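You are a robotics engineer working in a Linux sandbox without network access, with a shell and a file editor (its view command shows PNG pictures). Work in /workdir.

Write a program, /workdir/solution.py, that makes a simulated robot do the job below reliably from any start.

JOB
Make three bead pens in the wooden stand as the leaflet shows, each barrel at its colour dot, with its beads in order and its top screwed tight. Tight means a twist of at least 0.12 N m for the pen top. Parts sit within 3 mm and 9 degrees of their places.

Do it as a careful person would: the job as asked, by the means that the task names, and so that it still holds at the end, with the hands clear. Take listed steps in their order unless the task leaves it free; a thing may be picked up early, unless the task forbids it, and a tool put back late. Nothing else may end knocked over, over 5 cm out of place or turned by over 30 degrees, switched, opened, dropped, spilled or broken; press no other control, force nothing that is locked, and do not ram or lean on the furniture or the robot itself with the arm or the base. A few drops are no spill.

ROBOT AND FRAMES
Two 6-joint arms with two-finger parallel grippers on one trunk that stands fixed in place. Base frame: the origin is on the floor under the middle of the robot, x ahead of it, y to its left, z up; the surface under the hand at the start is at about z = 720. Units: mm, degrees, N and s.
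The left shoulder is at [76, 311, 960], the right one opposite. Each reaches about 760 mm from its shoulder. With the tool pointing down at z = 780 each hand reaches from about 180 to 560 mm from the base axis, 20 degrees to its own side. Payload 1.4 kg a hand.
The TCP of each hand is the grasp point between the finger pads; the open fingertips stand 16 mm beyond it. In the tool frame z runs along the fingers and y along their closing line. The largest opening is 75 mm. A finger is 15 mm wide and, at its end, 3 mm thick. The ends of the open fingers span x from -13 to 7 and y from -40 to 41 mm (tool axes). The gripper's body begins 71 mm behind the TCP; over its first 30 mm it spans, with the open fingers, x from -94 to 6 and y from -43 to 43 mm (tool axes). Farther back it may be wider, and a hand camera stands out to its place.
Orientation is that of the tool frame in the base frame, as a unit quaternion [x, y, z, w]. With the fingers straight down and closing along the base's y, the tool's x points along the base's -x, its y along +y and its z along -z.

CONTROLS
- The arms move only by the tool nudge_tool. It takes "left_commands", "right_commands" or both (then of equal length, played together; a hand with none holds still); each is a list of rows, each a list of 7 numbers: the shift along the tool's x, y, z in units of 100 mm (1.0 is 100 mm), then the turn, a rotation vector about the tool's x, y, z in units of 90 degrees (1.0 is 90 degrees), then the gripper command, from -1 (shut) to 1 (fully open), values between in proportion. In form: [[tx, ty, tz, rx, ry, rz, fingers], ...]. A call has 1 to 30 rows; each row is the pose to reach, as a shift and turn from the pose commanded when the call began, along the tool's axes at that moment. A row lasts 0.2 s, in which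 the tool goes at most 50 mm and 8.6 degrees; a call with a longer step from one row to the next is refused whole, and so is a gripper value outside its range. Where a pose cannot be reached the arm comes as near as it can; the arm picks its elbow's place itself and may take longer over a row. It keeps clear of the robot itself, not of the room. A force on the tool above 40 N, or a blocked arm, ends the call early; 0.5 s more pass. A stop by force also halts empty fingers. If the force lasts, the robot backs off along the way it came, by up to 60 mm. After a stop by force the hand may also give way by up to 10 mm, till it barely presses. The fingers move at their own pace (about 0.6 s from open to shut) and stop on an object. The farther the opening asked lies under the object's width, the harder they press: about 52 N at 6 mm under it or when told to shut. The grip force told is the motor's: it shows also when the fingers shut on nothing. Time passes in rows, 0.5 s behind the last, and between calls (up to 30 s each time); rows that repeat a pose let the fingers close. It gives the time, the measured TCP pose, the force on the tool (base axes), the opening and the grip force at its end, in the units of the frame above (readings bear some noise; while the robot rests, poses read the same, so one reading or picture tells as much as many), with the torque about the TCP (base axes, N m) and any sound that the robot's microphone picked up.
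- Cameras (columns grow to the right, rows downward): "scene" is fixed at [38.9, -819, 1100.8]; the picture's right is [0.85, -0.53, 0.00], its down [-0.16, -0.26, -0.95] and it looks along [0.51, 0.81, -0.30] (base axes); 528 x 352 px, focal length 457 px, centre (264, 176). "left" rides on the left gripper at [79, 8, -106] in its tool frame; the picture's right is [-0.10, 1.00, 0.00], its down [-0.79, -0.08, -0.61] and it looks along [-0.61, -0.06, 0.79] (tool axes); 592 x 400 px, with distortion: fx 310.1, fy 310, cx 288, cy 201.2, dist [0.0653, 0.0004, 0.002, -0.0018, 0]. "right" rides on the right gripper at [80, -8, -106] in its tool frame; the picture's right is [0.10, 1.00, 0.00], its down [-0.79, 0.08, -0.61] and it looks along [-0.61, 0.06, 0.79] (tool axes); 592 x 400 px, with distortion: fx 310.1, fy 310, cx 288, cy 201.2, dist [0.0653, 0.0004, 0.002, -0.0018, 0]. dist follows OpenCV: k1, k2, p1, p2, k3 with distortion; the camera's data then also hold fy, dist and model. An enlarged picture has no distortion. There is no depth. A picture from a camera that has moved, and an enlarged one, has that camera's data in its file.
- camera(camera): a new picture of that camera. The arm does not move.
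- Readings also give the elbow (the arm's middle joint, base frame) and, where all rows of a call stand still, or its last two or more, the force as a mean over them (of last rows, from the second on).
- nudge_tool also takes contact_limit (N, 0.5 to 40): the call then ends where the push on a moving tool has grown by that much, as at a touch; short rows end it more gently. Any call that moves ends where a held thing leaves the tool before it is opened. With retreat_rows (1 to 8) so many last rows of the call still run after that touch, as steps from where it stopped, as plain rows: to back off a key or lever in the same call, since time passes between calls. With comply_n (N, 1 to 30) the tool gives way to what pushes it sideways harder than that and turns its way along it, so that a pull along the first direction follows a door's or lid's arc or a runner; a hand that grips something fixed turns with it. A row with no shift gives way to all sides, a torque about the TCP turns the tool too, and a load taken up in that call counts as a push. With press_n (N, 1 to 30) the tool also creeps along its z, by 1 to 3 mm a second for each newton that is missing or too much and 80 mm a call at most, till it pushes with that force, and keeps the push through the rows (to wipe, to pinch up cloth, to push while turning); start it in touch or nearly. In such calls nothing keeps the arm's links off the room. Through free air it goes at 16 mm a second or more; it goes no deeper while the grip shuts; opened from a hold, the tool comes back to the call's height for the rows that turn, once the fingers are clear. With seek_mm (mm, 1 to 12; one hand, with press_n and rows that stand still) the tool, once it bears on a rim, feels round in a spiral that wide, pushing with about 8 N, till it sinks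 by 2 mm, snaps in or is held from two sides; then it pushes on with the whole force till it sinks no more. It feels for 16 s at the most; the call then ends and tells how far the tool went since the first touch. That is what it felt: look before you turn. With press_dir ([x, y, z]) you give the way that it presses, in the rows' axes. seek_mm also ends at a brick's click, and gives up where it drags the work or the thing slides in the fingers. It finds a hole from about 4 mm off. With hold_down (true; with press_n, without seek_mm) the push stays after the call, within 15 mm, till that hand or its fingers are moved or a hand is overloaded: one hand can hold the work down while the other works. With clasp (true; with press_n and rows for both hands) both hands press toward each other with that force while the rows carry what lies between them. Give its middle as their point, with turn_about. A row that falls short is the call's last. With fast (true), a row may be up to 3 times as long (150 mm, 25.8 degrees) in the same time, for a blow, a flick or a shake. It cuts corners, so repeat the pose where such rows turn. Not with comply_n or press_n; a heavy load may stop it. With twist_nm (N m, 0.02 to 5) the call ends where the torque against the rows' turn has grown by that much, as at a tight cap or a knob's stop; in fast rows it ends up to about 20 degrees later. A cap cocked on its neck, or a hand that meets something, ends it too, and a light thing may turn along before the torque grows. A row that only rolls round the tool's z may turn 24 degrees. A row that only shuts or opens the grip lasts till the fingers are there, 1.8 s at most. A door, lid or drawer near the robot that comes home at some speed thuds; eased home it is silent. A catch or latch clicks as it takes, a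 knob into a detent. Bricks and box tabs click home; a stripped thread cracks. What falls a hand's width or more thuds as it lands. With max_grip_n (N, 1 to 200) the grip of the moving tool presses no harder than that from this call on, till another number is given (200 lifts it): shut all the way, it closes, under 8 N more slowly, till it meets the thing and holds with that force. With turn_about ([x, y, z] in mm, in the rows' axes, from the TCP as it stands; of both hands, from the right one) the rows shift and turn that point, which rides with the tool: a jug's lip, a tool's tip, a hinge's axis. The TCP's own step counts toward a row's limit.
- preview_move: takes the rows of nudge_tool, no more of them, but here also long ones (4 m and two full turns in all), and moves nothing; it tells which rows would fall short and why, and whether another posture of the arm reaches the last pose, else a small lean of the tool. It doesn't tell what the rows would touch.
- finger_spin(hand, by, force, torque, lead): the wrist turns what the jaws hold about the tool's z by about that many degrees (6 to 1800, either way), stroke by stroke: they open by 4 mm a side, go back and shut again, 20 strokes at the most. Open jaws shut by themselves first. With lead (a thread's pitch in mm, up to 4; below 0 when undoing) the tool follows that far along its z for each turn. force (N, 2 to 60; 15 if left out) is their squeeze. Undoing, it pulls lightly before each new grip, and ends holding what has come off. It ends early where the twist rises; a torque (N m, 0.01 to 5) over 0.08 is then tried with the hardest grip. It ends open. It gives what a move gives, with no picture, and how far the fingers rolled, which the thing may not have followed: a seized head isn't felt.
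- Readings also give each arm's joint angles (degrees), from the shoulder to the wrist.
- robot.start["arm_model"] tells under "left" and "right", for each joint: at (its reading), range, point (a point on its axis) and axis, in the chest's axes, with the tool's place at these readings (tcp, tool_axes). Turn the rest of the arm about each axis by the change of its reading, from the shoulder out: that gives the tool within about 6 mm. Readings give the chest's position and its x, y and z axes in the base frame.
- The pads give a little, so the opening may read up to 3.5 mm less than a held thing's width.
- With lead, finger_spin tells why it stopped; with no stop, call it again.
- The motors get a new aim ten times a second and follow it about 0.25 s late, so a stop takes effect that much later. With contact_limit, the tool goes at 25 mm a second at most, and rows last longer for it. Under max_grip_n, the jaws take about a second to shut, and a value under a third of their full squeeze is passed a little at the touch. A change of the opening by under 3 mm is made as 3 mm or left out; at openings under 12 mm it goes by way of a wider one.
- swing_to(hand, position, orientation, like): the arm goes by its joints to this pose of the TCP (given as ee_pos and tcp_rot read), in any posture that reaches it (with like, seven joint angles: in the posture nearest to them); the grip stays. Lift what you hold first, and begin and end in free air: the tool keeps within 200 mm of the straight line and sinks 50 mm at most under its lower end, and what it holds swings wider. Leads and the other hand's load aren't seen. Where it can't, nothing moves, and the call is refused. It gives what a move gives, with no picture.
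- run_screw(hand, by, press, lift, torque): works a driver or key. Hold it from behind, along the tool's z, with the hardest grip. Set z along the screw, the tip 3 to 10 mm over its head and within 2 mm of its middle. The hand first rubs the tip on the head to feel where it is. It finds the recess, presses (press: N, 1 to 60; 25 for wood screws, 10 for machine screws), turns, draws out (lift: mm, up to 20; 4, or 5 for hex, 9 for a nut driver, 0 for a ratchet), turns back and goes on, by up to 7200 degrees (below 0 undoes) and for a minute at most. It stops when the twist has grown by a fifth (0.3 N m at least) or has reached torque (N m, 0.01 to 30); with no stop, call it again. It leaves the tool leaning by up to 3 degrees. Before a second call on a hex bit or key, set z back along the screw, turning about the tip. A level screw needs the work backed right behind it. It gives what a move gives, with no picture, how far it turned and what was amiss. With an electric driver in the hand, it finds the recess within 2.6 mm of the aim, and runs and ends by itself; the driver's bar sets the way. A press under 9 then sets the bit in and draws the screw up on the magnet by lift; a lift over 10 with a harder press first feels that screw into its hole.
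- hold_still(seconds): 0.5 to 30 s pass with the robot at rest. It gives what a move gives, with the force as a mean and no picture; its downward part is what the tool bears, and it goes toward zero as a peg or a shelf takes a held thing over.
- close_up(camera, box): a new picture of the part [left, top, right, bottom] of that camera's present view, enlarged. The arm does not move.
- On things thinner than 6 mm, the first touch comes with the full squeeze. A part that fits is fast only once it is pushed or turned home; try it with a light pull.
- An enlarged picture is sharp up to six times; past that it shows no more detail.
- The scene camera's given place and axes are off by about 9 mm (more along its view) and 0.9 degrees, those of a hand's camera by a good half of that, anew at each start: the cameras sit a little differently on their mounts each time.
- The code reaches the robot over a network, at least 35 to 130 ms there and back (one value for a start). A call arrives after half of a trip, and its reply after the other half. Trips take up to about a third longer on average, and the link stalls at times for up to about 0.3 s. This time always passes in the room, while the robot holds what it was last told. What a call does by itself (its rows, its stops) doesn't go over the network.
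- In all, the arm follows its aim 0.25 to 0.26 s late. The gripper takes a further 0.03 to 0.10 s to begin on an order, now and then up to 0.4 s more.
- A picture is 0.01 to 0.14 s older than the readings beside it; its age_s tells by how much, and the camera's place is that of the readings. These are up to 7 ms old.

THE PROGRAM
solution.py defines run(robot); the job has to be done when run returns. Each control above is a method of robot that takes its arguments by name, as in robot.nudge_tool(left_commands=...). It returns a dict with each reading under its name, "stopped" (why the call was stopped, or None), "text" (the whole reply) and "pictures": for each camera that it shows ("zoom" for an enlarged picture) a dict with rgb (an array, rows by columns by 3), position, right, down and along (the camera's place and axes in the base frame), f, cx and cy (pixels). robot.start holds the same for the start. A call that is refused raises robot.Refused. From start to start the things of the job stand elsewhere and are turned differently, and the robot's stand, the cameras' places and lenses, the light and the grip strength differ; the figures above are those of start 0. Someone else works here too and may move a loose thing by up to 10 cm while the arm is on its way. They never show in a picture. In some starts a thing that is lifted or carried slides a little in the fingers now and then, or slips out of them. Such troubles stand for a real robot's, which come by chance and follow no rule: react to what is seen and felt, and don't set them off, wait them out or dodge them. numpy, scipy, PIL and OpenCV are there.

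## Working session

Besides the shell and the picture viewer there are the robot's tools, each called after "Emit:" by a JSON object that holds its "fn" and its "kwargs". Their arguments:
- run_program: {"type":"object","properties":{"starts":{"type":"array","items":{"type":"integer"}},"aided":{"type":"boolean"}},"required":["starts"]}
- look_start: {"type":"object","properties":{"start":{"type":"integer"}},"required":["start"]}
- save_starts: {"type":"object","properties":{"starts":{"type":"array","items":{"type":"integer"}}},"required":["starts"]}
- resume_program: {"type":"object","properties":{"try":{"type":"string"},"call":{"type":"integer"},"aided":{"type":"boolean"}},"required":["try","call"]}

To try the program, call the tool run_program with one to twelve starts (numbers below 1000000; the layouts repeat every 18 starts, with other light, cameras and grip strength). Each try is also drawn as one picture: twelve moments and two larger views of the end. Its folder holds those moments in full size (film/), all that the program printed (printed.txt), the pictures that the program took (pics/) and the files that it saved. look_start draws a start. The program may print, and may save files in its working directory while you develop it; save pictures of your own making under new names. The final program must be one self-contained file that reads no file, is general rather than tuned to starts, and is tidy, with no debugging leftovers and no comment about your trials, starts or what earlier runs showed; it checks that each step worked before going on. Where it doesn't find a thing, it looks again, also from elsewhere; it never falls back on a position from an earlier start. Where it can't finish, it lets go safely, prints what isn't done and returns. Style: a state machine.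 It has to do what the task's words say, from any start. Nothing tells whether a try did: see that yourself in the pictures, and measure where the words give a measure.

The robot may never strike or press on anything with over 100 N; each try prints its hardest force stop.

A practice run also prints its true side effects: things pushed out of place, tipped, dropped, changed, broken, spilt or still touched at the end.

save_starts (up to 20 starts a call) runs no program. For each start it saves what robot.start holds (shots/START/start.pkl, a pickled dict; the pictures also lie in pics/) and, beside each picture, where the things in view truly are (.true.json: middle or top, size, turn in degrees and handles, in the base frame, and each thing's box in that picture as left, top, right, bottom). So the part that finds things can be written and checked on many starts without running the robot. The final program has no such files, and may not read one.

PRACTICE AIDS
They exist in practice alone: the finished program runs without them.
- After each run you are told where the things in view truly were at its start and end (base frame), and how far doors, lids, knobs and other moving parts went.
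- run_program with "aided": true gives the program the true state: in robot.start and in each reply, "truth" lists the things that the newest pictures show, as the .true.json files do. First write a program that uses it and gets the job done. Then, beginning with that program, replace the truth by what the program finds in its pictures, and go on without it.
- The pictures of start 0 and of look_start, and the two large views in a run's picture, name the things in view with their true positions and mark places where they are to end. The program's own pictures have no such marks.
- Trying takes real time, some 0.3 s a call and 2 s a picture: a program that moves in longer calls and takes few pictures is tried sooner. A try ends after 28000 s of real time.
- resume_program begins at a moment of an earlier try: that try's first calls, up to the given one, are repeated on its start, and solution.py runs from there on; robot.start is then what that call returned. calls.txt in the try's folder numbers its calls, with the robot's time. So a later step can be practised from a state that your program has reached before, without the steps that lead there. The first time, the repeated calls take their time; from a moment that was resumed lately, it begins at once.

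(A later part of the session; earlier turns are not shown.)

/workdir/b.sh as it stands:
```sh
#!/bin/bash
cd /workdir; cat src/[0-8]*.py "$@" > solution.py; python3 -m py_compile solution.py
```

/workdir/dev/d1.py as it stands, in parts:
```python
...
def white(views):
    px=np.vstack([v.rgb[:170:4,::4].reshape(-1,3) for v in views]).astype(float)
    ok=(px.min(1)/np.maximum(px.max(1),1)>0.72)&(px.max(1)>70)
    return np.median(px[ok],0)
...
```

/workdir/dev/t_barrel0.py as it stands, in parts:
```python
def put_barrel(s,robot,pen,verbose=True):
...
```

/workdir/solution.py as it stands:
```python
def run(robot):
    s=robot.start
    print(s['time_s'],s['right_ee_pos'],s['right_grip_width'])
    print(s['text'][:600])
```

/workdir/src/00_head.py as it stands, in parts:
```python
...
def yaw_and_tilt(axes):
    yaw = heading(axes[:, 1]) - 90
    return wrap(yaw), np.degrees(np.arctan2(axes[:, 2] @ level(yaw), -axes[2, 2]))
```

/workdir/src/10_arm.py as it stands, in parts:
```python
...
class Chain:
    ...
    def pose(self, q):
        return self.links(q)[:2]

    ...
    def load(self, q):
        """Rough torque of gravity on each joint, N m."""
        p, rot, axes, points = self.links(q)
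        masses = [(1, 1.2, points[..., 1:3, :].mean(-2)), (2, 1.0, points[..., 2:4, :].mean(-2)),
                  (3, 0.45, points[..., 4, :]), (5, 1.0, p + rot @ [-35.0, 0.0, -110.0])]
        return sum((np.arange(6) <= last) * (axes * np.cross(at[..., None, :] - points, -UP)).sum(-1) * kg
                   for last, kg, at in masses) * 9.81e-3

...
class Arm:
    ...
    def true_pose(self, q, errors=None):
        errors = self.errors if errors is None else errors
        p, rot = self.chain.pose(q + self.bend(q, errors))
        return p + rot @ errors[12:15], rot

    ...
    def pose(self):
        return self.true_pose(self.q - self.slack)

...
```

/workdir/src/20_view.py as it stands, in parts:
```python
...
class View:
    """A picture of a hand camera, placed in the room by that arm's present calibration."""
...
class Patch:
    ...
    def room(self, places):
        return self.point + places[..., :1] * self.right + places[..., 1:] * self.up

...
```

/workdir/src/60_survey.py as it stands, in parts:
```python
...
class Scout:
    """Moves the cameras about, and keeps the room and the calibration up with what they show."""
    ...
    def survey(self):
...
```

```bash
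cd /workdir && cat > dev/hooks.py <<'EOF'

import pickle,time,os,io
np.set_printoptions(precision=2,suppress=True,linewidth=160)
VIEWS=[]; CALLS=[]; TAG=['']; ARMS={}
_vi=View.__init__
def _vinit(self,arm,q,picture):
    _vi(self,arm,q,picture)
    VIEWS.append(dict(side=arm.side,q=q.copy(),errors=arm.errors.copy(),white=arm.white.copy(),width=arm.width,pic={k:v for k,v in picture.items() if k!='rgb'},t=arm.reply['time_s'],tag=TAG[0],call=COUNT[0]))
View.__init__=_vinit
COUNT=[0]
_rd=Arm.read
def _read(self,reply):
    _rd(self,reply); p,rot=self.pose()
    if CALLS: CALLS[-1].update(side=self.side,p=p,yt=np.array(yaw_and_tilt(rot)),q=self.q.copy(),aim=self.aim.copy(),aimp=self.true_pose(self.aim)[0],force=self.force,torque=np.array(reply[self.side+'_ft_torque']),w=self.width,sq=self.squeeze)
Arm.read=_read
class Proxy:
    def __init__(s,robot): s._r=robot; s.start=robot.start; s.Refused=robot.Refused
    def __getattr__(s,name):
        f=getattr(s._r,name)
        def g(**k):
            COUNT[0]+=1
            fr=sys._getframe(1); st=[]
            while fr and len(st)<5: st.append(fr.f_code.co_name); fr=fr.f_back
            e=dict(n=COUNT[0],name=name,tag=TAG[0],stack='<'.join(st),rows=len(k.get('left_commands',k.get('right_commands',[])))); CALLS.append(e)
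            r=f(**k)
            e.update(t=r.get('time_s'),stopped=r.get('stopped'),notes=[l for l in r['text'].split('\n') if not l.startswith(('left_','right_','time_s','chest'))][:4] if name not in('close_up','camera') else [],truth=r.get('truth'))
            return r
        return g
import sys
def save_log(robot,**more):
    pickle.dump(dict(views=VIEWS,calls=CALLS,start=START[0],**more),open('log.pkl','wb'))
START=[None]
def wrap_robot(robot):
    START[0]=robot.start; return Proxy(robot)
def _names(): return {id(v):k for k,v in globals().items() if isinstance(v,(type,Shape)) and getattr(v,'__module__','')==View.__module__}
def snap(obj,label=''):
    names=_names()
    class P(pickle.Pickler):
        def persistent_id(s,o):
            if isinstance(o,Proxy): return 'robot'
            if isinstance(o,np.ndarray) and o.ndim==3 and o.dtype==np.uint8: return 'none'
            return names.get(id(o))
    with open('snap_%d.pkl'%COUNT[0],'wb') as f: P(f,4).dump((obj,COUNT[0],START[0]))
    if label: print('snap',COUNT[0],label)
def unsnap(robot,path):
    class U(pickle.Unpickler):
        def persistent_load(s,k): return robot if k=='robot' else None if k=='none' else globals()[k]
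    obj,COUNT[0],START[0]=U(open(path,'rb')).load(); return obj
def show(arm,tag=''):
    p,rot=arm.pose(); r=arm.reply
    print(tag,r['time_s'],arm.side[0],p,np.array(yaw_and_tilt(rot)),'F',arm.force,'w',arm.width,arm.squeeze,r['stopped'] or '')
def tell(robot,name,near,tag=''):
    for cam in ('left','right','scene'):
        T=robot.camera(camera=cam).get('truth') or []
        c=[t for t in T if name in t['name'] and np.linalg.norm(np.array(t['centre'])-near)<35]
        if c: break
    print('  truth',tag,[(t['name'],t['centre'],t['tilt'],t['yaw']) for t in c])
EOF
cat > dev/calls.py <<'EOF'
import sys,pickle,numpy as np
np.set_printoptions(precision=1,suppress=True,linewidth=200)
L=pickle.load(open('/workdir/runs/%s/log.pkl'%sys.argv[1],'rb'))
a,b=int(sys.argv[2]),int(sys.argv[3])
for c in L['calls']:
    if a<=c['n']<=b:
        print(c['n'],c.get('t'),c['name'][:5],c['rows'],c['stack'].replace('play<','')[:34],*([c['side'][0],c['p'],c['yt'],'aim',c['aimp']-c['p'],'F',c['force'],'w',c['w']] if 'p' in c else []),c.get('stopped') or '',[n[:110] for n in c.get('notes',[])] or '')
EOF
cat > dev/r1.py <<'EOF'
def run(robot):
    robot=wrap_robot(robot); s=Scout(robot)
    try:
        s.survey(); del VIEWS[:]; snap(s,'surveyed')
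        for pen in s.room.pens: 
            put_barrel(s,robot,pen); tell(robot,'barrel',pen.neck)
        snap(s,'barrels')
    finally:
        save_log(robot)
EOF
./b.sh dev/hooks.py dev/t_barrel0.py dev/t_bead.py dev/r1.py
```

```text
(no output)
```

Emit:
{"fn": "run_program", "kwargs": {"starts": [3], "aided": true}}

```text
start 3: the program ran to its end; ended at 132 s after 96 calls; force stops 0; side effects: none; picture: runs/016_start3/film.png
truly, at the start (base frame, mm): pen barrel middle [445.0, -370.0, 796.0], turned -90.0 degrees; round bead middle [317.0, 183.0, 733.0], turned -102.0 degrees; faceted bead middle [239.0, -265.0, 733.0], turned 99.0 degrees; flat bead middle [276.0, 286.0, 730.0], turned -169.0 degrees; round bead middle [427.0, 129.0, 733.0], turned 169.0 degrees; pen barrel middle [445.0, -270.0, 796.0], turned -90.0 degrees; flat bead middle [255.0, 140.0, 730.0], turned -90.0 degrees; round bead middle [416.0, 282.0, 733.0], turned 57.0 degrees; faceted bead middle [345.0, 99.0, 733.0], turned -44.0 degrees; pen barrel middle [445.0, -320.0, 796.0], turned -90.0 degrees; faceted bead middle [255.0, 195.0, 733.0], turned -90.0 degrees; round bead middle [410.0, 217.0, 733.0], turned -24.0 degrees; flat bead middle [315.0, 250.0, 730.0], turned -90.0 degrees; pen top middle [275.0, 39.0, 733.0], turned 169.0 degrees; pen top middle [214.0, -42.0, 733.0], turned 110.0 degrees; pen top middle [293.0, -171.0, 733.0], turned 78.0 degrees
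truly, at the end (base frame, mm): pen barrel middle [368.0, 22.0, 802.0], turned -57.0 degrees; round bead middle [320.0, 185.0, 733.0], turned -102.0 degrees; flat bead middle [279.0, 288.0, 730.0], turned -169.0 degrees; round bead middle [430.0, 131.0, 733.0], turned 169.0 degrees; pen barrel middle [366.0, -50.0, 802.0], turned -34.0 degrees; flat bead middle [258.0, 142.0, 730.0], turned -90.0 degrees; round bead middle [419.0, 284.0, 733.0], turned 57.0 degrees; faceted bead middle [348.0, 101.0, 733.0], turned -44.0 degrees; pen barrel middle [368.0, -119.0, 802.0], turned -57.0 degrees; faceted bead middle [258.0, 197.0, 733.0], turned -90.0 degrees; round bead middle [413.0, 219.0, 733.0], turned -25.0 degrees; flat bead middle [318.0, 252.0, 730.0], turned -90.0 degrees; pen top middle [277.0, 41.0, 733.0], turned 169.0 degrees; project board middle [347.0, -48.0, 738.0], turned -90.0 degrees; pen stand middle [368.0, -48.0, 746.0], turned -90.0 degrees; yellow t-shirt middle [390.0, 540.0, 752.0], its own corners (two of the hem, then the upper outer ends) [[394.0, 461.0, 721.0], [391.0, 533.0, 721.0], [494.0, 579.0, 721.0], [315.0, 479.0, 721.0]], the middle of its top edge [415.0, 634.0, 722.0], 21% lying open
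snap 52 surveyed
  truth  [('pen barrel', [369.0, 23.0, 802.0], 0, -57.0)]
  truth  [('pen barrel', [366.0, -49.0, 802.0], 2, -34.0)]
  truth  [('pen barrel', [368.0, -119.0, 802.0], 0, -57.0)]
snap 96 barrels
```

```bash
cd /workdir && python3 dev/calls.py 016_start3 52 100; ls runs/016_start3; wc -l runs/016_start3/calls.txt
```

```text
52 None close 0 look<sweep<survey<run<<module>  
53 51.0 nudge 23 follow<travel<put_barrel<run r [ 395.  -381.3  801.3] [14.8 59.3] aim [ 1.8  3.2 -1.2] F [-0.3 -1.   1.4] w 32.6  ["right joints allow a turn about the tool's z of: [150.0, -90.0]"]
54 None close 0 look<put_barrel<run<<module><_run_  
55 53.4 nudge 8 follow<go<put_barrel<run r [ 440.3 -371.1  792. ] [14.6 60.3] aim [ 6.2 -0.3 -0.8] F [-2.2 -0.3  2.6] w 32.6  ["right joints allow a turn about the tool's z of: [140.0, -100.0]"]
56 54.5 nudge 3 trim<settle<put_barrel<run r [ 440.1 -371.2  791.6] [14.5 60.1] aim [4.1 0.8 1.2] F [-2.2  0.3 -0.3] w 32.6  ["right joints allow a turn about the tool's z of: [140.0, -100.0]"]
57 55.7 nudge 3 grip<put_barrel<run<<module> r [ 440.1 -371.2  791.6] [14.5 60.1] aim [4.2 0.5 1.5] F [-2.   0.   1.9] w 9.2  ["right joints allow a turn about the tool's z of: [140.0, -100.0]"]
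58 58.4 nudge 11 follow<go<put_barrel<run r [ 441.9 -371.9  843.1] [14.5 60.4] aim [ 5.4 -1.2  9.4] F [-0.2  1.6 -3. ] w 9.2  ["right joints allow a turn about the tool's z of: [140.0, -100.0]"]
59 64.7 nudge 28 follow<travel<put_barrel<run r [357.6  20.2 847.4] [47.  59.8] aim [4.1 6.1 3.7] F [-2.2 -3.   0.7] w 9.2  ["right joints allow a turn about the tool's z of: [120.0, -120.0]"]
60 66.2 nudge 5 follow<go<put_barrel<run r [359.   21.3 835.4] [47.2 60. ] aim [-0.4 -3.6 -6. ] F [-0.6  0.3  2.9] w 9.2  ["right joints allow a turn about the tool's z of: [120.0, -120.0]"]
61 67.4 nudge 3 trim<settle<put_barrel<run r [359.3  20.9 835.3] [47.1 60. ] aim [ 0.8 -0.1 -0.1] F [-0.2 -0.6 -0.3] w 9.2  ["right joints allow a turn about the tool's z of: [120.0, -120.0]"]
62 70.3 nudge 12 follow<go<put_barrel<run r [364.4  26.8 816.3] [47.1 63.6] aim [ -8.4  -7.9 -25.6] F [-7.7 -8.3 13.6] w 9.2  ["right joints allow a turn about the tool's z of: [120.0, -110.0]"]
63 71.5 nudge 3 grip<put_barrel<run<<module> r [361.   23.2 803.8] [47.1 61.7] aim [1.  3.6 8.5] F [ 0.5  1.  -1.8] w 30.3  ["right joints allow a turn about the tool's z of: [120.0, -120.0]"]
64 73.4 nudge 7 follow<go<put_barrel<run r [330.2  -8.9 817.2] [47.2 60.2] aim [-2.7 -2.   3.3] F [ 2.   1.7 -2.6] w 30.3  ["right joints allow a turn about the tool's z of: [120.0, -120.0]"]
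65 None camer 0 tell<run<<module><_run_code<_run_m  
66 79.2 nudge 25 follow<travel<put_barrel<run r [ 399.5 -257.2  802.8] [-17.5  54.3] aim [ 7.4  0.4 -0.6] F [-1.9 -0.6  1. ] w 30.3  ["right joints allow a turn about the tool's z of: [100.0, -140.0]"]
67 None close 0 look<put_barrel<run<<module><_run_  
68 81.6 nudge 8 follow<go<put_barrel<run r [ 438.5 -270.5  786.3] [-17.4  54.5] aim [ 6.1  0.2 -0.2] F [-1.7 -0.1  1.9] w 30.3  ["right joints allow a turn about the tool's z of: [100.0, -140.0]"]
69 82.7 nudge 3 trim<settle<put_barrel<run r [ 440.3 -271.4  787.7] [-17.6  54.9] aim [1.7 0.4 0. ] F [-1.7  0.7  1.4] w 30.3  ["right joints allow a turn about the tool's z of: [100.0, -140.0]"]
70 84.1 nudge 3 grip<put_barrel<run<<module> r [ 441.2 -269.2  787.8] [-17.1  54.9] aim [ 0.8 -1.7 -0.1] F [-2.3  0.1  0.9] w 9.2  ["right joints allow a turn about the tool's z of: [100.0, -140.0]"]
71 86.8 nudge 11 follow<go<put_barrel<run r [ 440.5 -269.9  838.2] [-17.4  54.9] aim [4.7 2.  9.6] F [-0.1 -0.9 -2.7] w 9.2  ["right joints allow a turn about the tool's z of: [100.0, -140.0]"]
72 90.6 nudge 16 follow<travel<put_barrel<run r [355.9 -50.9 842.5] [39.8 53.7] aim [-3.3  3.2 -2. ] F [0.5 0.3 1.7] w 9.2  ["right joints allow a turn about the tool's z of: [120.0, -120.0]"]
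73 91.9 nudge 4 follow<go<put_barrel<run r [357.4 -48.9 832.6] [40.2 54.9] aim [-1.5 -1.5 -4.8] F [0.  0.  1.9] w 9.2  ["right joints allow a turn about the tool's z of: [120.0, -120.0]"]
74 93.1 nudge 3 trim<settle<put_barrel<run r [358.4 -48.8 834.9] [40.  55.3] aim [-0.5  0.5 -1.8] F [-0.4 -0.9 -0.5] w 9.2  ["right joints allow a turn about the tool's z of: [120.0, -120.0]"]
75 94.2 nudge 3 trim<settle<put_barrel<run r [356.4 -51.6 831.9] [39.7 54.2] aim [2.1 3.1 2.4] F [ 0.   0.5 -1.3] w 9.2  ["right joints allow a turn about the tool's z of: [120.0, -120.0]"]
76 96.0 nudge 6 trim<settle<put_barrel<run r [357.9 -50.3 832.9] [39.7 54.4] aim [1.6 1.6 2.1] F [ 0.5  0.8 -0.6] w 9.2  ["right joints allow a turn about the tool's z of: [120.0, -120.0]"]
77 97.1 nudge 3 trim<settle<put_barrel<run r [359.  -48.8 834.4] [39.8 55. ] aim [0.5 0.4 0.1] F [-0.5  0.5 -1. ] w 9.2  ["right joints allow a turn about the tool's z of: [120.0, -120.0]"]
78 98.3 nudge 3 trim<settle<put_barrel<run r [358.5 -49.4 832.3] [39.8 54.7] aim [0.7 0.6 1.5] F [-1.3  0.2 -0.5] w 9.2  ["right joints allow a turn about the tool's z of: [120.0, -120.0]"]
79 101.2 nudge 12 follow<go<put_barrel<run r [360.6 -45.8 799.4] [40.1 56.1] aim [-4.2 -4.2 -8.8] F [-0.3  0.4  1.9] w 9.2  ["right joints allow a turn about the tool's z of: [120.0, -120.0]"]
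80 102.3 nudge 3 grip<put_barrel<run<<module> r [360.1 -46.3 798.6] [40.1 56. ] aim [0.9 0.8 0.4] F [ 0.2 -0.4  0. ] w 30.3  ["right joints allow a turn about the tool's z of: [120.0, -120.0]"]
81 104.3 nudge 7 follow<go<put_barrel<run r [326.5 -74.8 814.2] [39.9 55.8] aim [-2.8 -2.   1.8] F [ 1.5  1.  -2.3] w 30.3  ["right joints allow a turn about the tool's z of: [120.0, -120.0]"]
82 None camer 0 tell<run<<module><_run_code<_run_m  
83 109.7 nudge 23 follow<travel<put_barrel<run r [ 400.4 -320.   802.9] [-1.1 44.6] aim [ 6.7 -0.2  2.4] F [-2.8  0.3  0.8] w 30.3  ["right joints allow a turn about the tool's z of: [120.0, -120.0]"]
84 None close 0 look<put_barrel<run<<module><_run_  
85 112.0 nudge 8 follow<go<put_barrel<run r [ 441.9 -322.3  790.1] [-1.7 45.2] aim [6.1 1.7 0.9] F [-3.1  0.1  1.7] w 30.3  ["right joints allow a turn about the tool's z of: [120.0, -120.0]"]
86 113.8 nudge 6 trim<settle<put_barrel<run r [ 438.5 -320.3  788. ] [-1.3 44.5] aim [6.6 2.8 4. ] F [ 0.1 -0.4 -0.6] w 30.3  ["right joints allow a turn about the tool's z of: [120.0, -120.0]"]
87 114.9 nudge 3 trim<settle<put_barrel<run r [ 440.  -320.7  789. ] [-1.4 44.9] aim [2.8 1.9 1.5] F [ 0.  -0.4 -1. ] w 30.3  ["right joints allow a turn about the tool's z of: [120.0, -120.0]"]
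88 116.1 nudge 3 grip<put_barrel<run<<module> r [ 440.1 -320.3  789.1] [-1.4 45. ] aim [2.8 1.2 1.4] F [-0.1 -0.4  0.2] w 9.5  ["right joints allow a turn about the tool's z of: [120.0, -120.0]"]
89 118.8 nudge 11 follow<go<put_barrel<run r [ 439.1 -321.3  839.5] [-1.5 44.9] aim [5.3 0.  9.7] F [ 0.4 -0.9 -2.5] w 9.5  ["right joints allow a turn about the tool's z of: [120.0, -120.0]"]
90 122.2 nudge 14 follow<travel<put_barrel<run r [ 358.9 -121.3  846.9] [30.9 44.6] aim [-0.9  1.9 -2.2] F [1.  0.3 0.9] w 9.5  ["right joints allow a turn about the tool's z of: [120.0, -120.0]"]
91 123.8 nudge 5 follow<go<put_barrel<run r [ 361.6 -119.4  835.7] [30.9 45.3] aim [-3.7  0.1 -5. ] F [0.8 0.3 1.7] w 9.5  ["right joints allow a turn about the tool's z of: [120.0, -120.0]"]
92 125.5 nudge 6 trim<settle<put_barrel<run r [ 358.8 -119.1  834.1] [31.3 44.7] aim [-4.   1.2 -1.7] F [1.6 0.8 0. ] w 9.5  ["right joints allow a turn about the tool's z of: [120.0, -120.0]"]
93 128.5 nudge 12 follow<go<put_barrel<run r [ 360.8 -118.5  797.9] [31.  45.4] aim [-3.3 -3.4 -6.3] F [0.6 0.3 2.1] w 9.5  ["right joints allow a turn about the tool's z of: [120.0, -120.0]"]
94 129.6 nudge 3 grip<put_barrel<run<<module> r [ 360.7 -118.5  797.8] [31.  45.4] aim [-0.1  0.1 -0.3] F [-0.8 -0.9 -0.6] w 30.3  ["right joints allow a turn about the tool's z of: [120.0, -120.0]"]
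95 131.5 nudge 7 follow<go<put_barrel<run r [ 322.9 -141.4  813.9] [31.  45.6] aim [-4.6 -2.1 -0. ] F [ 1.6  2.2 -1.7] w 30.3  ["right joints allow a turn about the tool's z of: [120.0, -120.0]"]
96 None camer 0 tell<run<<module><_run_code<_run_m  
calls.txt
film
film.png
log.pkl
pics
printed.txt
snap_52.pkl
snap_96.pkl
solution.py
96 runs/016_start3/calls.txt
```

```bash
cd /workdir; ls; ls src dev; wc -l src/*.py dev/*.py; cat b.sh
```

```text
__pycache__
b.sh
dev
mont.py
pics
runs
shots
solution.py
src
start0
dev:
an1.py
an2.py
arm0.py
cal.pkl
calls.py
d1.py
d2.py
d3.py
data.py
devlib.py
e1.py
hooks.py
kin.py
lib0.py
r1.py
sheet.py
t_barrel.py
t_barrel0.py
t_bead.py
t_motion.py
t_survey.py
t_survey2.py

src:
00_head.py
05_things.py
10_arm.py
20_view.py
30_find.py
40_calibrate.py
50_room.py
55_grips.py
60_survey.py
   73 src/00_head.py
   82 src/05_things.py
  315 src/10_arm.py
  157 src/20_view.py
  196 src/30_find.py
   81 src/40_calibrate.py
  185 src/50_room.py
   60 src/55_grips.py
  148 src/60_survey.py
   32 dev/an1.py
   42 dev/an2.py
   33 dev/arm0.py
    7 dev/calls.py
   25 dev/d1.py
   35 dev/d2.py
   22 dev/d3.py
   52 dev/data.py
   61 dev/devlib.py
   16 dev/e1.py
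   57 dev/hooks.py
   26 dev/kin.py
   35 dev/lib0.py
    9 dev/r1.py
   12 dev/sheet.py
   53 dev/t_barrel.py
   36 dev/t_barrel0.py
   54 dev/t_bead.py
   21 dev/t_motion.py
   17 dev/t_survey.py
    9 dev/t_survey2.py
 1951 total
#!/bin/bash
cd /workdir; cat src/[0-8]*.py "$@" > solution.py; python3 -m py_compile solution.py
```

```bash
cd /workdir; cat src/00_head.py src/05_things.py src/10_arm.py
```

```text
"""Makes three bead pens in the wooden stand, in the order of the leaflet.

Units are mm and degrees, in the robot's base frame.
"""
import itertools
from dataclasses import dataclass, field
from functools import cached_property

import cv2
import numpy as np
from scipy.spatial import cKDTree
from scipy.spatial.transform import Rotation

UP = np.array([0.0, 0.0, 1.0])


class Trouble(Exception):
    """A step did not work; the state machine decides what follows."""


def unit(v):
    return v / np.linalg.norm(v, axis=-1, keepdims=True)


def wrap(angle, period=360.0):
    return (angle + period / 2) % period - period / 2


def heading(v):
    return np.degrees(np.arctan2(v[..., 1], v[..., 0]))


def level(angle):
    """The level unit vector with this heading."""
    a = np.radians(angle)
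    return np.stack([np.cos(a), np.sin(a), np.zeros_like(a)], axis=-1)


def turn(axis, angle):
    """Rotation matrices about one unit axis, for one angle or many."""
    x, y, z = axis
    cross = np.array([[0, -z, y], [z, 0, -x], [-y, x, 0]])
    a = np.radians(np.asarray(angle, float))[..., None, None]
    return np.eye(3) + np.sin(a) * cross + (1 - np.cos(a)) * (cross @ cross)


def spin(rotvec):
    return Rotation.from_rotvec(rotvec, degrees=True).as_matrix()


def rotvec(matrix):
    return Rotation.from_matrix(matrix).as_rotvec(degrees=True)


def frame(axis):
    """The least turn that takes the upright to this axis."""
    hinge = np.cross(UP, axis) + [1e-9, 0, 0]
    return turn(unit(hinge), np.degrees(np.arccos(np.clip(axis[2], -1, 1))))


def circle(radius, z=0.0, count=24, start=0.0):
    return radius * level(start + np.arange(count) * 360 / count) + z * UP


def attitude(yaw, tilt):
    """Tool axes with level jaws and the fingers leaning from straight down toward the heading yaw."""
    return turn(UP, yaw) @ turn((0, -1, 0), tilt) @ np.diag([-1.0, 1.0, -1.0])


def yaw_and_tilt(axes):
    yaw = heading(axes[:, 1]) - 90
    return wrap(yaw), np.degrees(np.arctan2(axes[:, 2] @ level(yaw), -axes[2, 2]))


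# ---------------------------------------------------------------- the things of the job

TABLE_Z = 720.0
MAT_Z = 726.0
BENCH = np.array([[140.0, -640.0], [760.0, 640.0]])


@dataclass(frozen=True)
class Shape:
    """A part with its axis along z: the profile lists (radius, height above its middle)."""
    width: float
    height: float
    profile: tuple
    sides: int = 24

    def hull(self, facing=0.0):
        return np.vstack([circle(r, z, self.sides, facing + 180 / self.sides) for r, z in self.profile])

    @property
    def mouth(self):
        """How far from the middle the bore begins."""
        return self.height / 2 - 0.7


def mirrored(*profile):
    return tuple((r, side * z) for r, z in profile for side in (1, -1))


ROUND = Shape(16.0, 14.0, mirrored((8, 0), (7.7, 2.1), (6.9, 4.0), (5.6, 5.7), (3.9, 7)))
FACETED = Shape(16.0, 14.0, mirrored((9.2, 1.0), (5.0, 7)), 6)
FLAT = Shape(18.0, 8.0, mirrored((9, 1.4), (7.4, 2.9), (4.5, 4)))
CAP = Shape(12.0, 14.0, ((6.1, -7), (6.1, 4.3), (5.5, 5.8), (4.2, 7)), 12)
BORE = 1.9

# Shape and colour (relative to the mat) of each kind of loose part.
KINDS = {
    "white": (ROUND, (0.98, 1.02, 1.12)),
    "red": (ROUND, (0.80, 0.15, 0.17)),
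    "blue": (ROUND, (0.20, 0.39, 0.89)),
    "yellow": (ROUND, (0.98, 0.89, 0.22)),
    "green": (ROUND, (0.29, 0.66, 0.35)),
    "pink": (FACETED, (0.99, 0.62, 0.86)),
    "teal": (FACETED, (0.16, 0.60, 0.65)),
    "purple": (FACETED, (0.52, 0.29, 0.84)),
    "gold": (FLAT, (0.99, 0.90, 0.46)),
    "black": (FLAT, (0.21, 0.21, 0.24)),
    "top": (CAP, (0.85, 0.83, 0.86)),
}

# What goes on each barrel, from the bottom up.
LEAFLET = {
    "pink": ("white", "pink", "gold", "red", "top"),
    "teal": ("blue", "gold", "white", "teal", "top"),
    "purple": ("purple", "yellow", "green", "black", "top"),
}

STAND_TOP_Z = 766.0
SOCKET_FLOOR_Z = 732.0
SOCKET_RADIUS = 5.25
SOCKET_PITCH = 70.0
DOT_FROM_SOCKET = np.array([-27.0, 0.0, -15.0])
BARREL_RADIUS = 5.0
BARREL_LENGTH = 80.0
ROD_RADIUS = 1.5
ROD_LENGTH = 60.0
COLLAR = 3.0

# Corners of what is fixed round the stand: x and y from its middle, z from the floor.
MAT = np.array([[-162, -419, TABLE_Z - 50], [116, 419, MAT_Z]])
TABLE = np.array([[-208, -900, TABLE_Z - 50], [400, 900, TABLE_Z]])
FIXTURES = np.array([
    [[-28, -106, MAT_Z], [28, 106, STAND_TOP_Z]],
    [[-35, -112, MAT_Z], [35, 112, MAT_Z + 10]],
    [[64, -347, MAT_Z], [96, -193, MAT_Z + 24]],
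    [[-90, 480, TABLE_Z], [170, 720, TABLE_Z + 110]],
    [[215, -900, TABLE_Z], [600, 900, TABLE_Z + 380]],
])
RACK = np.array([80.0, -270.0, MAT_Z])
PEDESTAL = np.array([[-200, -380, 0], [150, 380, 745]])

FINGERTIP = np.array([6.0, 1.4, 16.0])

# ---------------------------------------------------------------- arms

JOINTS = [0, 1, 3, 4, 5, 6]
BACKLASH = np.array([0.15, 0.04, 0.03, 0.03, 0.07, 0.05])
FRICTION_LAG = np.array([0.40, 1.20, 0.70, 0.85, 0.70, 0.70])
PULSE_LIMIT = np.array([0.0, 0.55, 0.45, 0.55, 0.55, 0.55])
FULL_OPENING = 75.0


class Chain:
    """Kinematics of one arm; every method takes one set of joint angles or many."""

    def __init__(self, model, chest, chest_axes):
        self.zero = np.array(model["at"])[JOINTS]
        self.limits = np.array(model["range"])[JOINTS]
        self.points = chest + np.array(model["point"])[JOINTS] @ chest_axes
        self.axes = unit(np.array(model["axis"])[JOINTS] @ chest_axes)
        self.tcp = chest + np.array(model["tcp"]) @ chest_axes
        self.tool = Rotation.from_matrix((np.array(model["tool_axes"]) @ chest_axes).T).as_matrix()
        self.base = self.points[0] * [1, 1, 0]

    def links(self, q):
        rot, shift = np.broadcast_to(np.eye(3), q.shape[:-1] + (3, 3)), 0.0
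        axes, points = [], []
        for j in range(6):
            axes.append(rot @ self.axes[j])
            points.append(rot @ self.points[j] + shift)
            rot = rot @ turn(self.axes[j], q[..., j] - self.zero[j])
            shift = points[j] - rot @ self.points[j]
        return rot @ self.tcp + shift, rot @ self.tool, np.stack(axes, -2), np.stack(points, -2)

    def pose(self, q):
        return self.links(q)[:2]

    def jacobian(self, q, point=np.zeros(3)):
        """Shift (mm) of a point of the tool and turn (degrees) of the tool per degree of each joint."""
        p, rot, axes, points = self.links(q)
        arms = (p + rot @ point)[..., None, :] - points
        return np.concatenate([np.radians(np.cross(axes, arms)), axes], -1).swapaxes(-1, -2)

    def load(self, q):
        """Rough torque of gravity on each joint, N m."""
        p, rot, axes, points = self.links(q)
        masses = [(1, 1.2, points[..., 1:3, :].mean(-2)), (2, 1.0, points[..., 2:4, :].mean(-2)),
                  (3, 0.45, points[..., 4, :]), (5, 1.0, p + rot @ [-35.0, 0.0, -110.0])]
        return sum((np.arange(6) <= last) * (axes * np.cross(at[..., None, :] - points, -UP)).sum(-1) * kg
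                   for last, kg, at in masses) * 9.81e-3

    def solve(self, p, rot):
        """Elbow-up joint angles for tool poses, and by how much they miss."""
        p, rot = np.asarray(p, float), np.asarray(rot, float)
        shape = np.broadcast_shapes(p.shape[:-1], rot.shape[:-2])
        q = np.broadcast_to([0.0, 25.0, 95.0, 30.0, 90.0, 0.0], shape + (6,)).copy()
        q[..., 0] = self.axes[0, 2] * heading(p - 120 * rot[..., 2] - self.base)
        weight = np.array([1, 1, 1, 4, 4, 4.0])
        for _ in range(40):
            at, axes = self.pose(q)
            twist = rotvec((rot @ axes.swapaxes(-1, -2)).reshape(-1, 3, 3)).reshape(shape + (3,))
            miss = np.concatenate([p - at, twist], -1) * weight
            if np.abs(miss).max() < 0.01:
                break
            jac = self.jacobian(q) * weight[:, None]
            normal = jac.swapaxes(-1, -2) @ jac + 0.02 * np.eye(6)
            step = np.linalg.solve(normal, jac.swapaxes(-1, -2) @ miss[..., None])[..., 0]
            step *= 25 / np.maximum(np.abs(step).max(-1, keepdims=True), 25)
            q = np.clip(q + step, self.limits[:, 0], self.limits[:, 1])
        return q, np.linalg.norm(miss, axis=-1)


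class Arm:
    """One arm with its gripper, driven joint by joint so that friction and sag can be made up for.

    q are the joint readings, aim the commanded joint angles, and errors the
    calibrated differences between the readings and the true arm.
    """

    # Joint offsets, joint flex, tool shift, camera shift, camera turn.
    USUAL_ERRORS = np.r_[np.zeros(6), 0, 0.04, 0.04, 0.3, 0.3, 0, np.zeros(9)]
    ERROR_SPREAD = np.r_[[0.7, 0.8, 1.0, 2.0, 2.0, 2.5], [1e-3, 0.05, 0.05, 0.4, 0.6, 1e-3],
                         [0.8] * 3, [6.0] * 3, [0.8] * 3]

    def __init__(self, robot, side):
        self.robot, self.side = robot, side
        self.sign = 1 if side == "left" else -1
        start = robot.start
        self.chain = Chain(start["arm_model"][side], np.array(start["chest position"]),
                           np.array(start["chest axes"]))
        picture = start["pictures"][side]
        self.lens = {key: picture[key] for key in ("f", "cx", "cy")}
        self.frame_size = np.array(picture["rgb"].shape[1::-1])
        self.mount_at = self.chain.tool.T @ (picture["position"] - self.chain.tcp)
        self.mount_axes = self.chain.tool.T @ camera_axes(picture)
        self.white = np.array([205.0, 197.0, 185.0])
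        self.errors = self.USUAL_ERRORS.copy()
        self.lag = np.array([-FRICTION_LAG, FRICTION_LAG])
        self.kick = np.zeros((2, 6))
        self.slack = np.zeros(6)
        self.q = self.chain.zero.copy()
        self.aim = self.q.copy()
        self.in_step = False
        self.read(start)
        self.opening = self.width

    # ---- readings

    def read(self, reply):
        self.reply = reply
        self.width = reply[self.side + "_grip_width"]
        self.squeeze = reply[self.side + "_grip_force"]
        self.force = np.array(reply[self.side + "_force"])
        angles = np.array(reply[self.side + "_joint angles"])[JOINTS]
        axes = Rotation.from_quat(reply[self.side + "_tcp_rot"]).as_matrix()
        self.note(self.fit_joints(angles, np.array(reply[self.side + "_ee_pos"]), axes, 0.04))

    def fit_joints(self, angles, p, axes, angle_noise):
        at, rot = self.chain.pose(angles)
        design = np.vstack([self.chain.jacobian(angles) / 0.06, np.eye(6) / angle_noise])
        miss = np.r_[p - at, rotvec(axes @ rot.T), np.zeros(6)] / 0.06
        return angles + np.linalg.lstsq(design, miss, rcond=None)[0]

    def note(self, q):
        self.slack = np.clip(self.slack + q - self.q, -BACKLASH, BACKLASH)
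        self.q = q

    def bend(self, q, errors=None):
        errors = self.errors if errors is None else errors
        return errors[:6] + errors[6:12] * self.chain.load(q)

    def true_pose(self, q, errors=None):
        errors = self.errors if errors is None else errors
        p, rot = self.chain.pose(q + self.bend(q, errors))
        return p + rot @ errors[12:15], rot

    def camera_pose(self, q, errors=None):
        errors = self.errors if errors is None else errors
        p, rot = self.true_pose(q, errors)
        return p + rot @ (self.mount_at + errors[15:18]), rot @ self.mount_axes @ spin(errors[18:21])

    def pose(self):
        return self.true_pose(self.q - self.slack)

    def locate(self, point):
        p, rot = self.pose()
        return p + rot @ point

    def joints_for(self, p, rot):
        q, miss = self.chain.solve(p - rot @ self.errors[12:15], rot)
        return q - self.bend(q), miss

    # ---- commands

    def rows(self, aims):
        p0, rot0 = self.chain.pose(self.aim)
        p, rot = self.chain.pose(np.asarray(aims))
        jaws = np.full(len(p), np.clip(2 * self.opening / FULL_OPENING - 1, -1, 1))
        return np.c_[(p - p0) @ rot0 / 100, rotvec(rot0.T @ rot) / 90, jaws].tolist()

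    def resync(self):
        """Makes the commanded pose known again, after a call that ended early or fell short."""
        aim = self.q + self.lag.mean(0)
        p, rot = self.chain.pose(aim)
        try:
            self.read(self.robot.swing_to(hand=self.side, position=p.tolist(),
                                          orientation=Rotation.from_matrix(rot).as_quat().tolist(),
                                          like=np.insert(aim, 2, 0).tolist()))
        except self.robot.Refused:
            pass
        self.aim, self.in_step = aim, True

    def play(self, aims, **options):
        """Runs the joint aims as rows; tells whether all of them were reached."""
        if not self.in_step:
            self.resync()
        aims = np.clip(aims, self.chain.limits[:, 0] + 0.2, self.chain.limits[:, 1] - 0.2)
        rows, last = [], self.aim
        for aim in aims:
            (p0, p1), (rot0, rot1) = self.chain.pose(np.array([last, aim]))
            count = int(max(np.linalg.norm(p1 - p0) / 45, np.linalg.norm(rotvec(rot0.T @ rot1)) / 7.8)) + 1
            rows += [last + (aim - last) * k / count for k in range(1, count + 1)]
            last = aim
        for first in range(0, len(rows), 30):
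            batch = rows[first:first + 30]
            reply = self.robot.nudge_tool(**{self.side + "_commands": self.rows(batch)}, **options)
            self.aim = batch[-1]
            self.read(reply)
            if reply["stopped"] or "out of reach" in reply["text"]:
                self.in_step = False
                return False
        return True

    def follow(self, path, **options):
        """Follows a joint path, leading each joint by its friction lag."""
        aims, at, way = [], self.q.copy(), np.zeros(6)
        for q in path:
            moves = np.abs(q - at) > 0.2
            way = np.where(moves, np.sign(q - at), way)
            at = np.where(moves, q, at)
            aims.append(q + self.lead(way))
        before = self.q
        if not self.play(aims + [aims[-1]] * 2, **options):
            return False
        for j in np.flatnonzero(way):
            if len(path) < 3 or abs(path[-1][j] - path[-3][j]) > 0.3:
                if abs(self.q[j] - before[j]) > 0.3:
                    self.learn(j, way[j], self.aim[j] - self.q[j], 0.4)
                    self.slack[j] = way[j] * BACKLASH[j]
        return True

    def lead(self, way):
        return self.lag.mean(0) + way * (self.lag[1] - self.lag[0]) / 2

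    def learn(self, j, way, lag, rate):
        change = rate * np.clip(lag - self.lag[int(way > 0), j], -0.8, 0.8)
        self.lag[int(way > 0), j] += change
        self.lag[int(way < 0), j] += change / 2
        middle, half = self.lag[:, j].mean(), np.ptp(self.lag[:, j]) / 2
        self.lag[:, j] = middle + np.array([-1, 1]) * np.clip(half, 0.5 * FRICTION_LAG[j], 1.7 * FRICTION_LAG[j])

    def resting_aim(self):
        """The nearest aim at which no joint is about to slip."""
        middle, half = self.lag.mean(0), (self.lag[1] - self.lag[0]) / 2
        return self.q + middle + np.clip(self.aim - self.q - middle, -0.3 * half, 0.3 * half)

    def trim(self, step):
        """Turns joints by small steps: a short pulse makes a stuck joint slip only a little."""
        way, before = np.sign(step), self.q
        side = (way > 0).astype(int), np.arange(6)
        rest, edge = self.resting_aim(), self.q + self.lead(way)
        large = np.abs(step) > PULSE_LIMIT
        small = (way != 0) & ~large
        pulse = rest + (edge + way * self.kick[side] + step - rest) / 0.62
        held = np.where(large, edge + step - 0.08 * way * FRICTION_LAG, rest)
        after = np.where(large, edge + step - 0.4 * way * FRICTION_LAG, rest + step / 2)
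        aims = [held] * (3 * large.any()) + [np.where(small, pulse, held), after, after]
        if not self.play(aims):
            return False
        moved = (self.q - before) * way
        for j in np.flatnonzero(large):
            self.learn(j, way[j], held[j] - self.q[j], 0.5)
        short = np.where(moved < 0.04, 0.18, np.clip(0.6 * (np.abs(step) - moved), -0.25, 0.1))
        self.kick[side] = np.clip(self.kick[side] + small * short, -0.6, 0.8)
        for j in np.flatnonzero((way == 0) & (np.abs(self.q - before) > 0.12)):
            self.lag[:, j] -= np.clip(self.q[j] - before[j], -0.25, 0.25)
        return True

    def settle(self, goal, axes, point=np.zeros(3), way=UP, across=0.6, along=1.0, tries=14):
        """Brings a point of the tool to goal, within one tolerance along way and one across it."""
        scale = np.eye(6) / 2.5
        scale[:3, :3] = np.outer(way, way) / along + (np.eye(3) - np.outer(way, way)) / across
        effort = np.array([5.0, 2.5, 2.5, 0.8, 0.6, 1.0])
        least = np.array([0.25, 0.08, 0.12, 0.04, 0.04, 0.4])
        for _ in range(tries):
            p, rot = self.pose()
            miss = scale @ np.r_[goal - p - rot @ point, rotvec(axes @ rot.T)]
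            rise = miss[:3] @ way
            if max(np.linalg.norm(miss[:3] - rise * way), abs(rise), np.abs(miss[3:]).max() / 1.3) < 1:
                return True
            jac = scale @ self.chain.jacobian(self.q, point)
            free = np.ones(6, bool)
            while True:
                step = np.linalg.solve((jac * free).T @ (jac * free) + np.diag(0.1 * effort ** 2),
                                       (jac * free).T @ miss)
                worth = np.where(free, np.abs(step) / least, np.inf)
                if worth.min() > 1 or free.sum() == 1:
                    break
                free[worth.argmin()] = False
            if not self.trim(step + np.sign(step) * BACKLASH - free * self.slack):
                return False
        return False

    def route(self, stops, pace=25.0):
        """Joint path through (position, yaw, tilt) stops, curving round the arm's base, and its misses."""
        def polar(p, yaw, tilt):
            out = p - self.chain.base
            return np.array([np.hypot(*out[:2]), heading(out), p[2], wrap(yaw - heading(out)), tilt])

        p, rot = self.pose()
        last, knots = polar(p, *yaw_and_tilt(rot)), []
        for stop in stops:
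            knot = polar(*stop)
            change = knot - last
            length = np.linalg.norm([change[0], np.radians(change[1]) * knot[0], change[2]])
            count = int(max(length / pace, np.hypot(change[1] + change[3], change[4]) / 5.5)) + 1
            knots += [last + change * k / count for k in range(1, count + 1)]
            last = knot
        radius, azimuth, z, yaw, tilt = np.array(knots).T
        points = self.chain.base + radius[:, None] * level(azimuth) + z[:, None] * UP
        return self.joints_for(points, attitude(azimuth + yaw, tilt))

    def go(self, *stops, pace=25.0, **options):
        return self.follow(self.route(stops, pace)[0], **options)

    def grip(self, opening, **options):
        self.opening = opening
        return self.play([self.resting_aim()] * 3, **options)

    # ---- pictures

    def look(self, zoom=1.0, at=None, centre=None):
        """A picture without distortion, enlarged round a point of the room or a pixel of the full view."""
        half = self.frame_size / zoom / 2
        if at is not None:
            p, axes = self.camera_pose(self.q - self.slack)
            local = (at - p) @ axes
            centre = [self.lens["cx"], self.lens["cy"]] + self.lens["f"] * local[:2] / max(local[2], 1.0)
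        centre = np.clip(half if centre is None else centre, half, self.frame_size - half)
        box = np.rint(np.r_[centre - half, centre + half]).astype(int).tolist()
        picture = self.robot.close_up(camera=self.side, box=box)["pictures"]["zoom"]
        return View(self, self.q - self.slack, picture)


def camera_axes(picture):
    return Rotation.from_matrix(np.c_[picture["right"], picture["down"], picture["along"]]).as_matrix()
```

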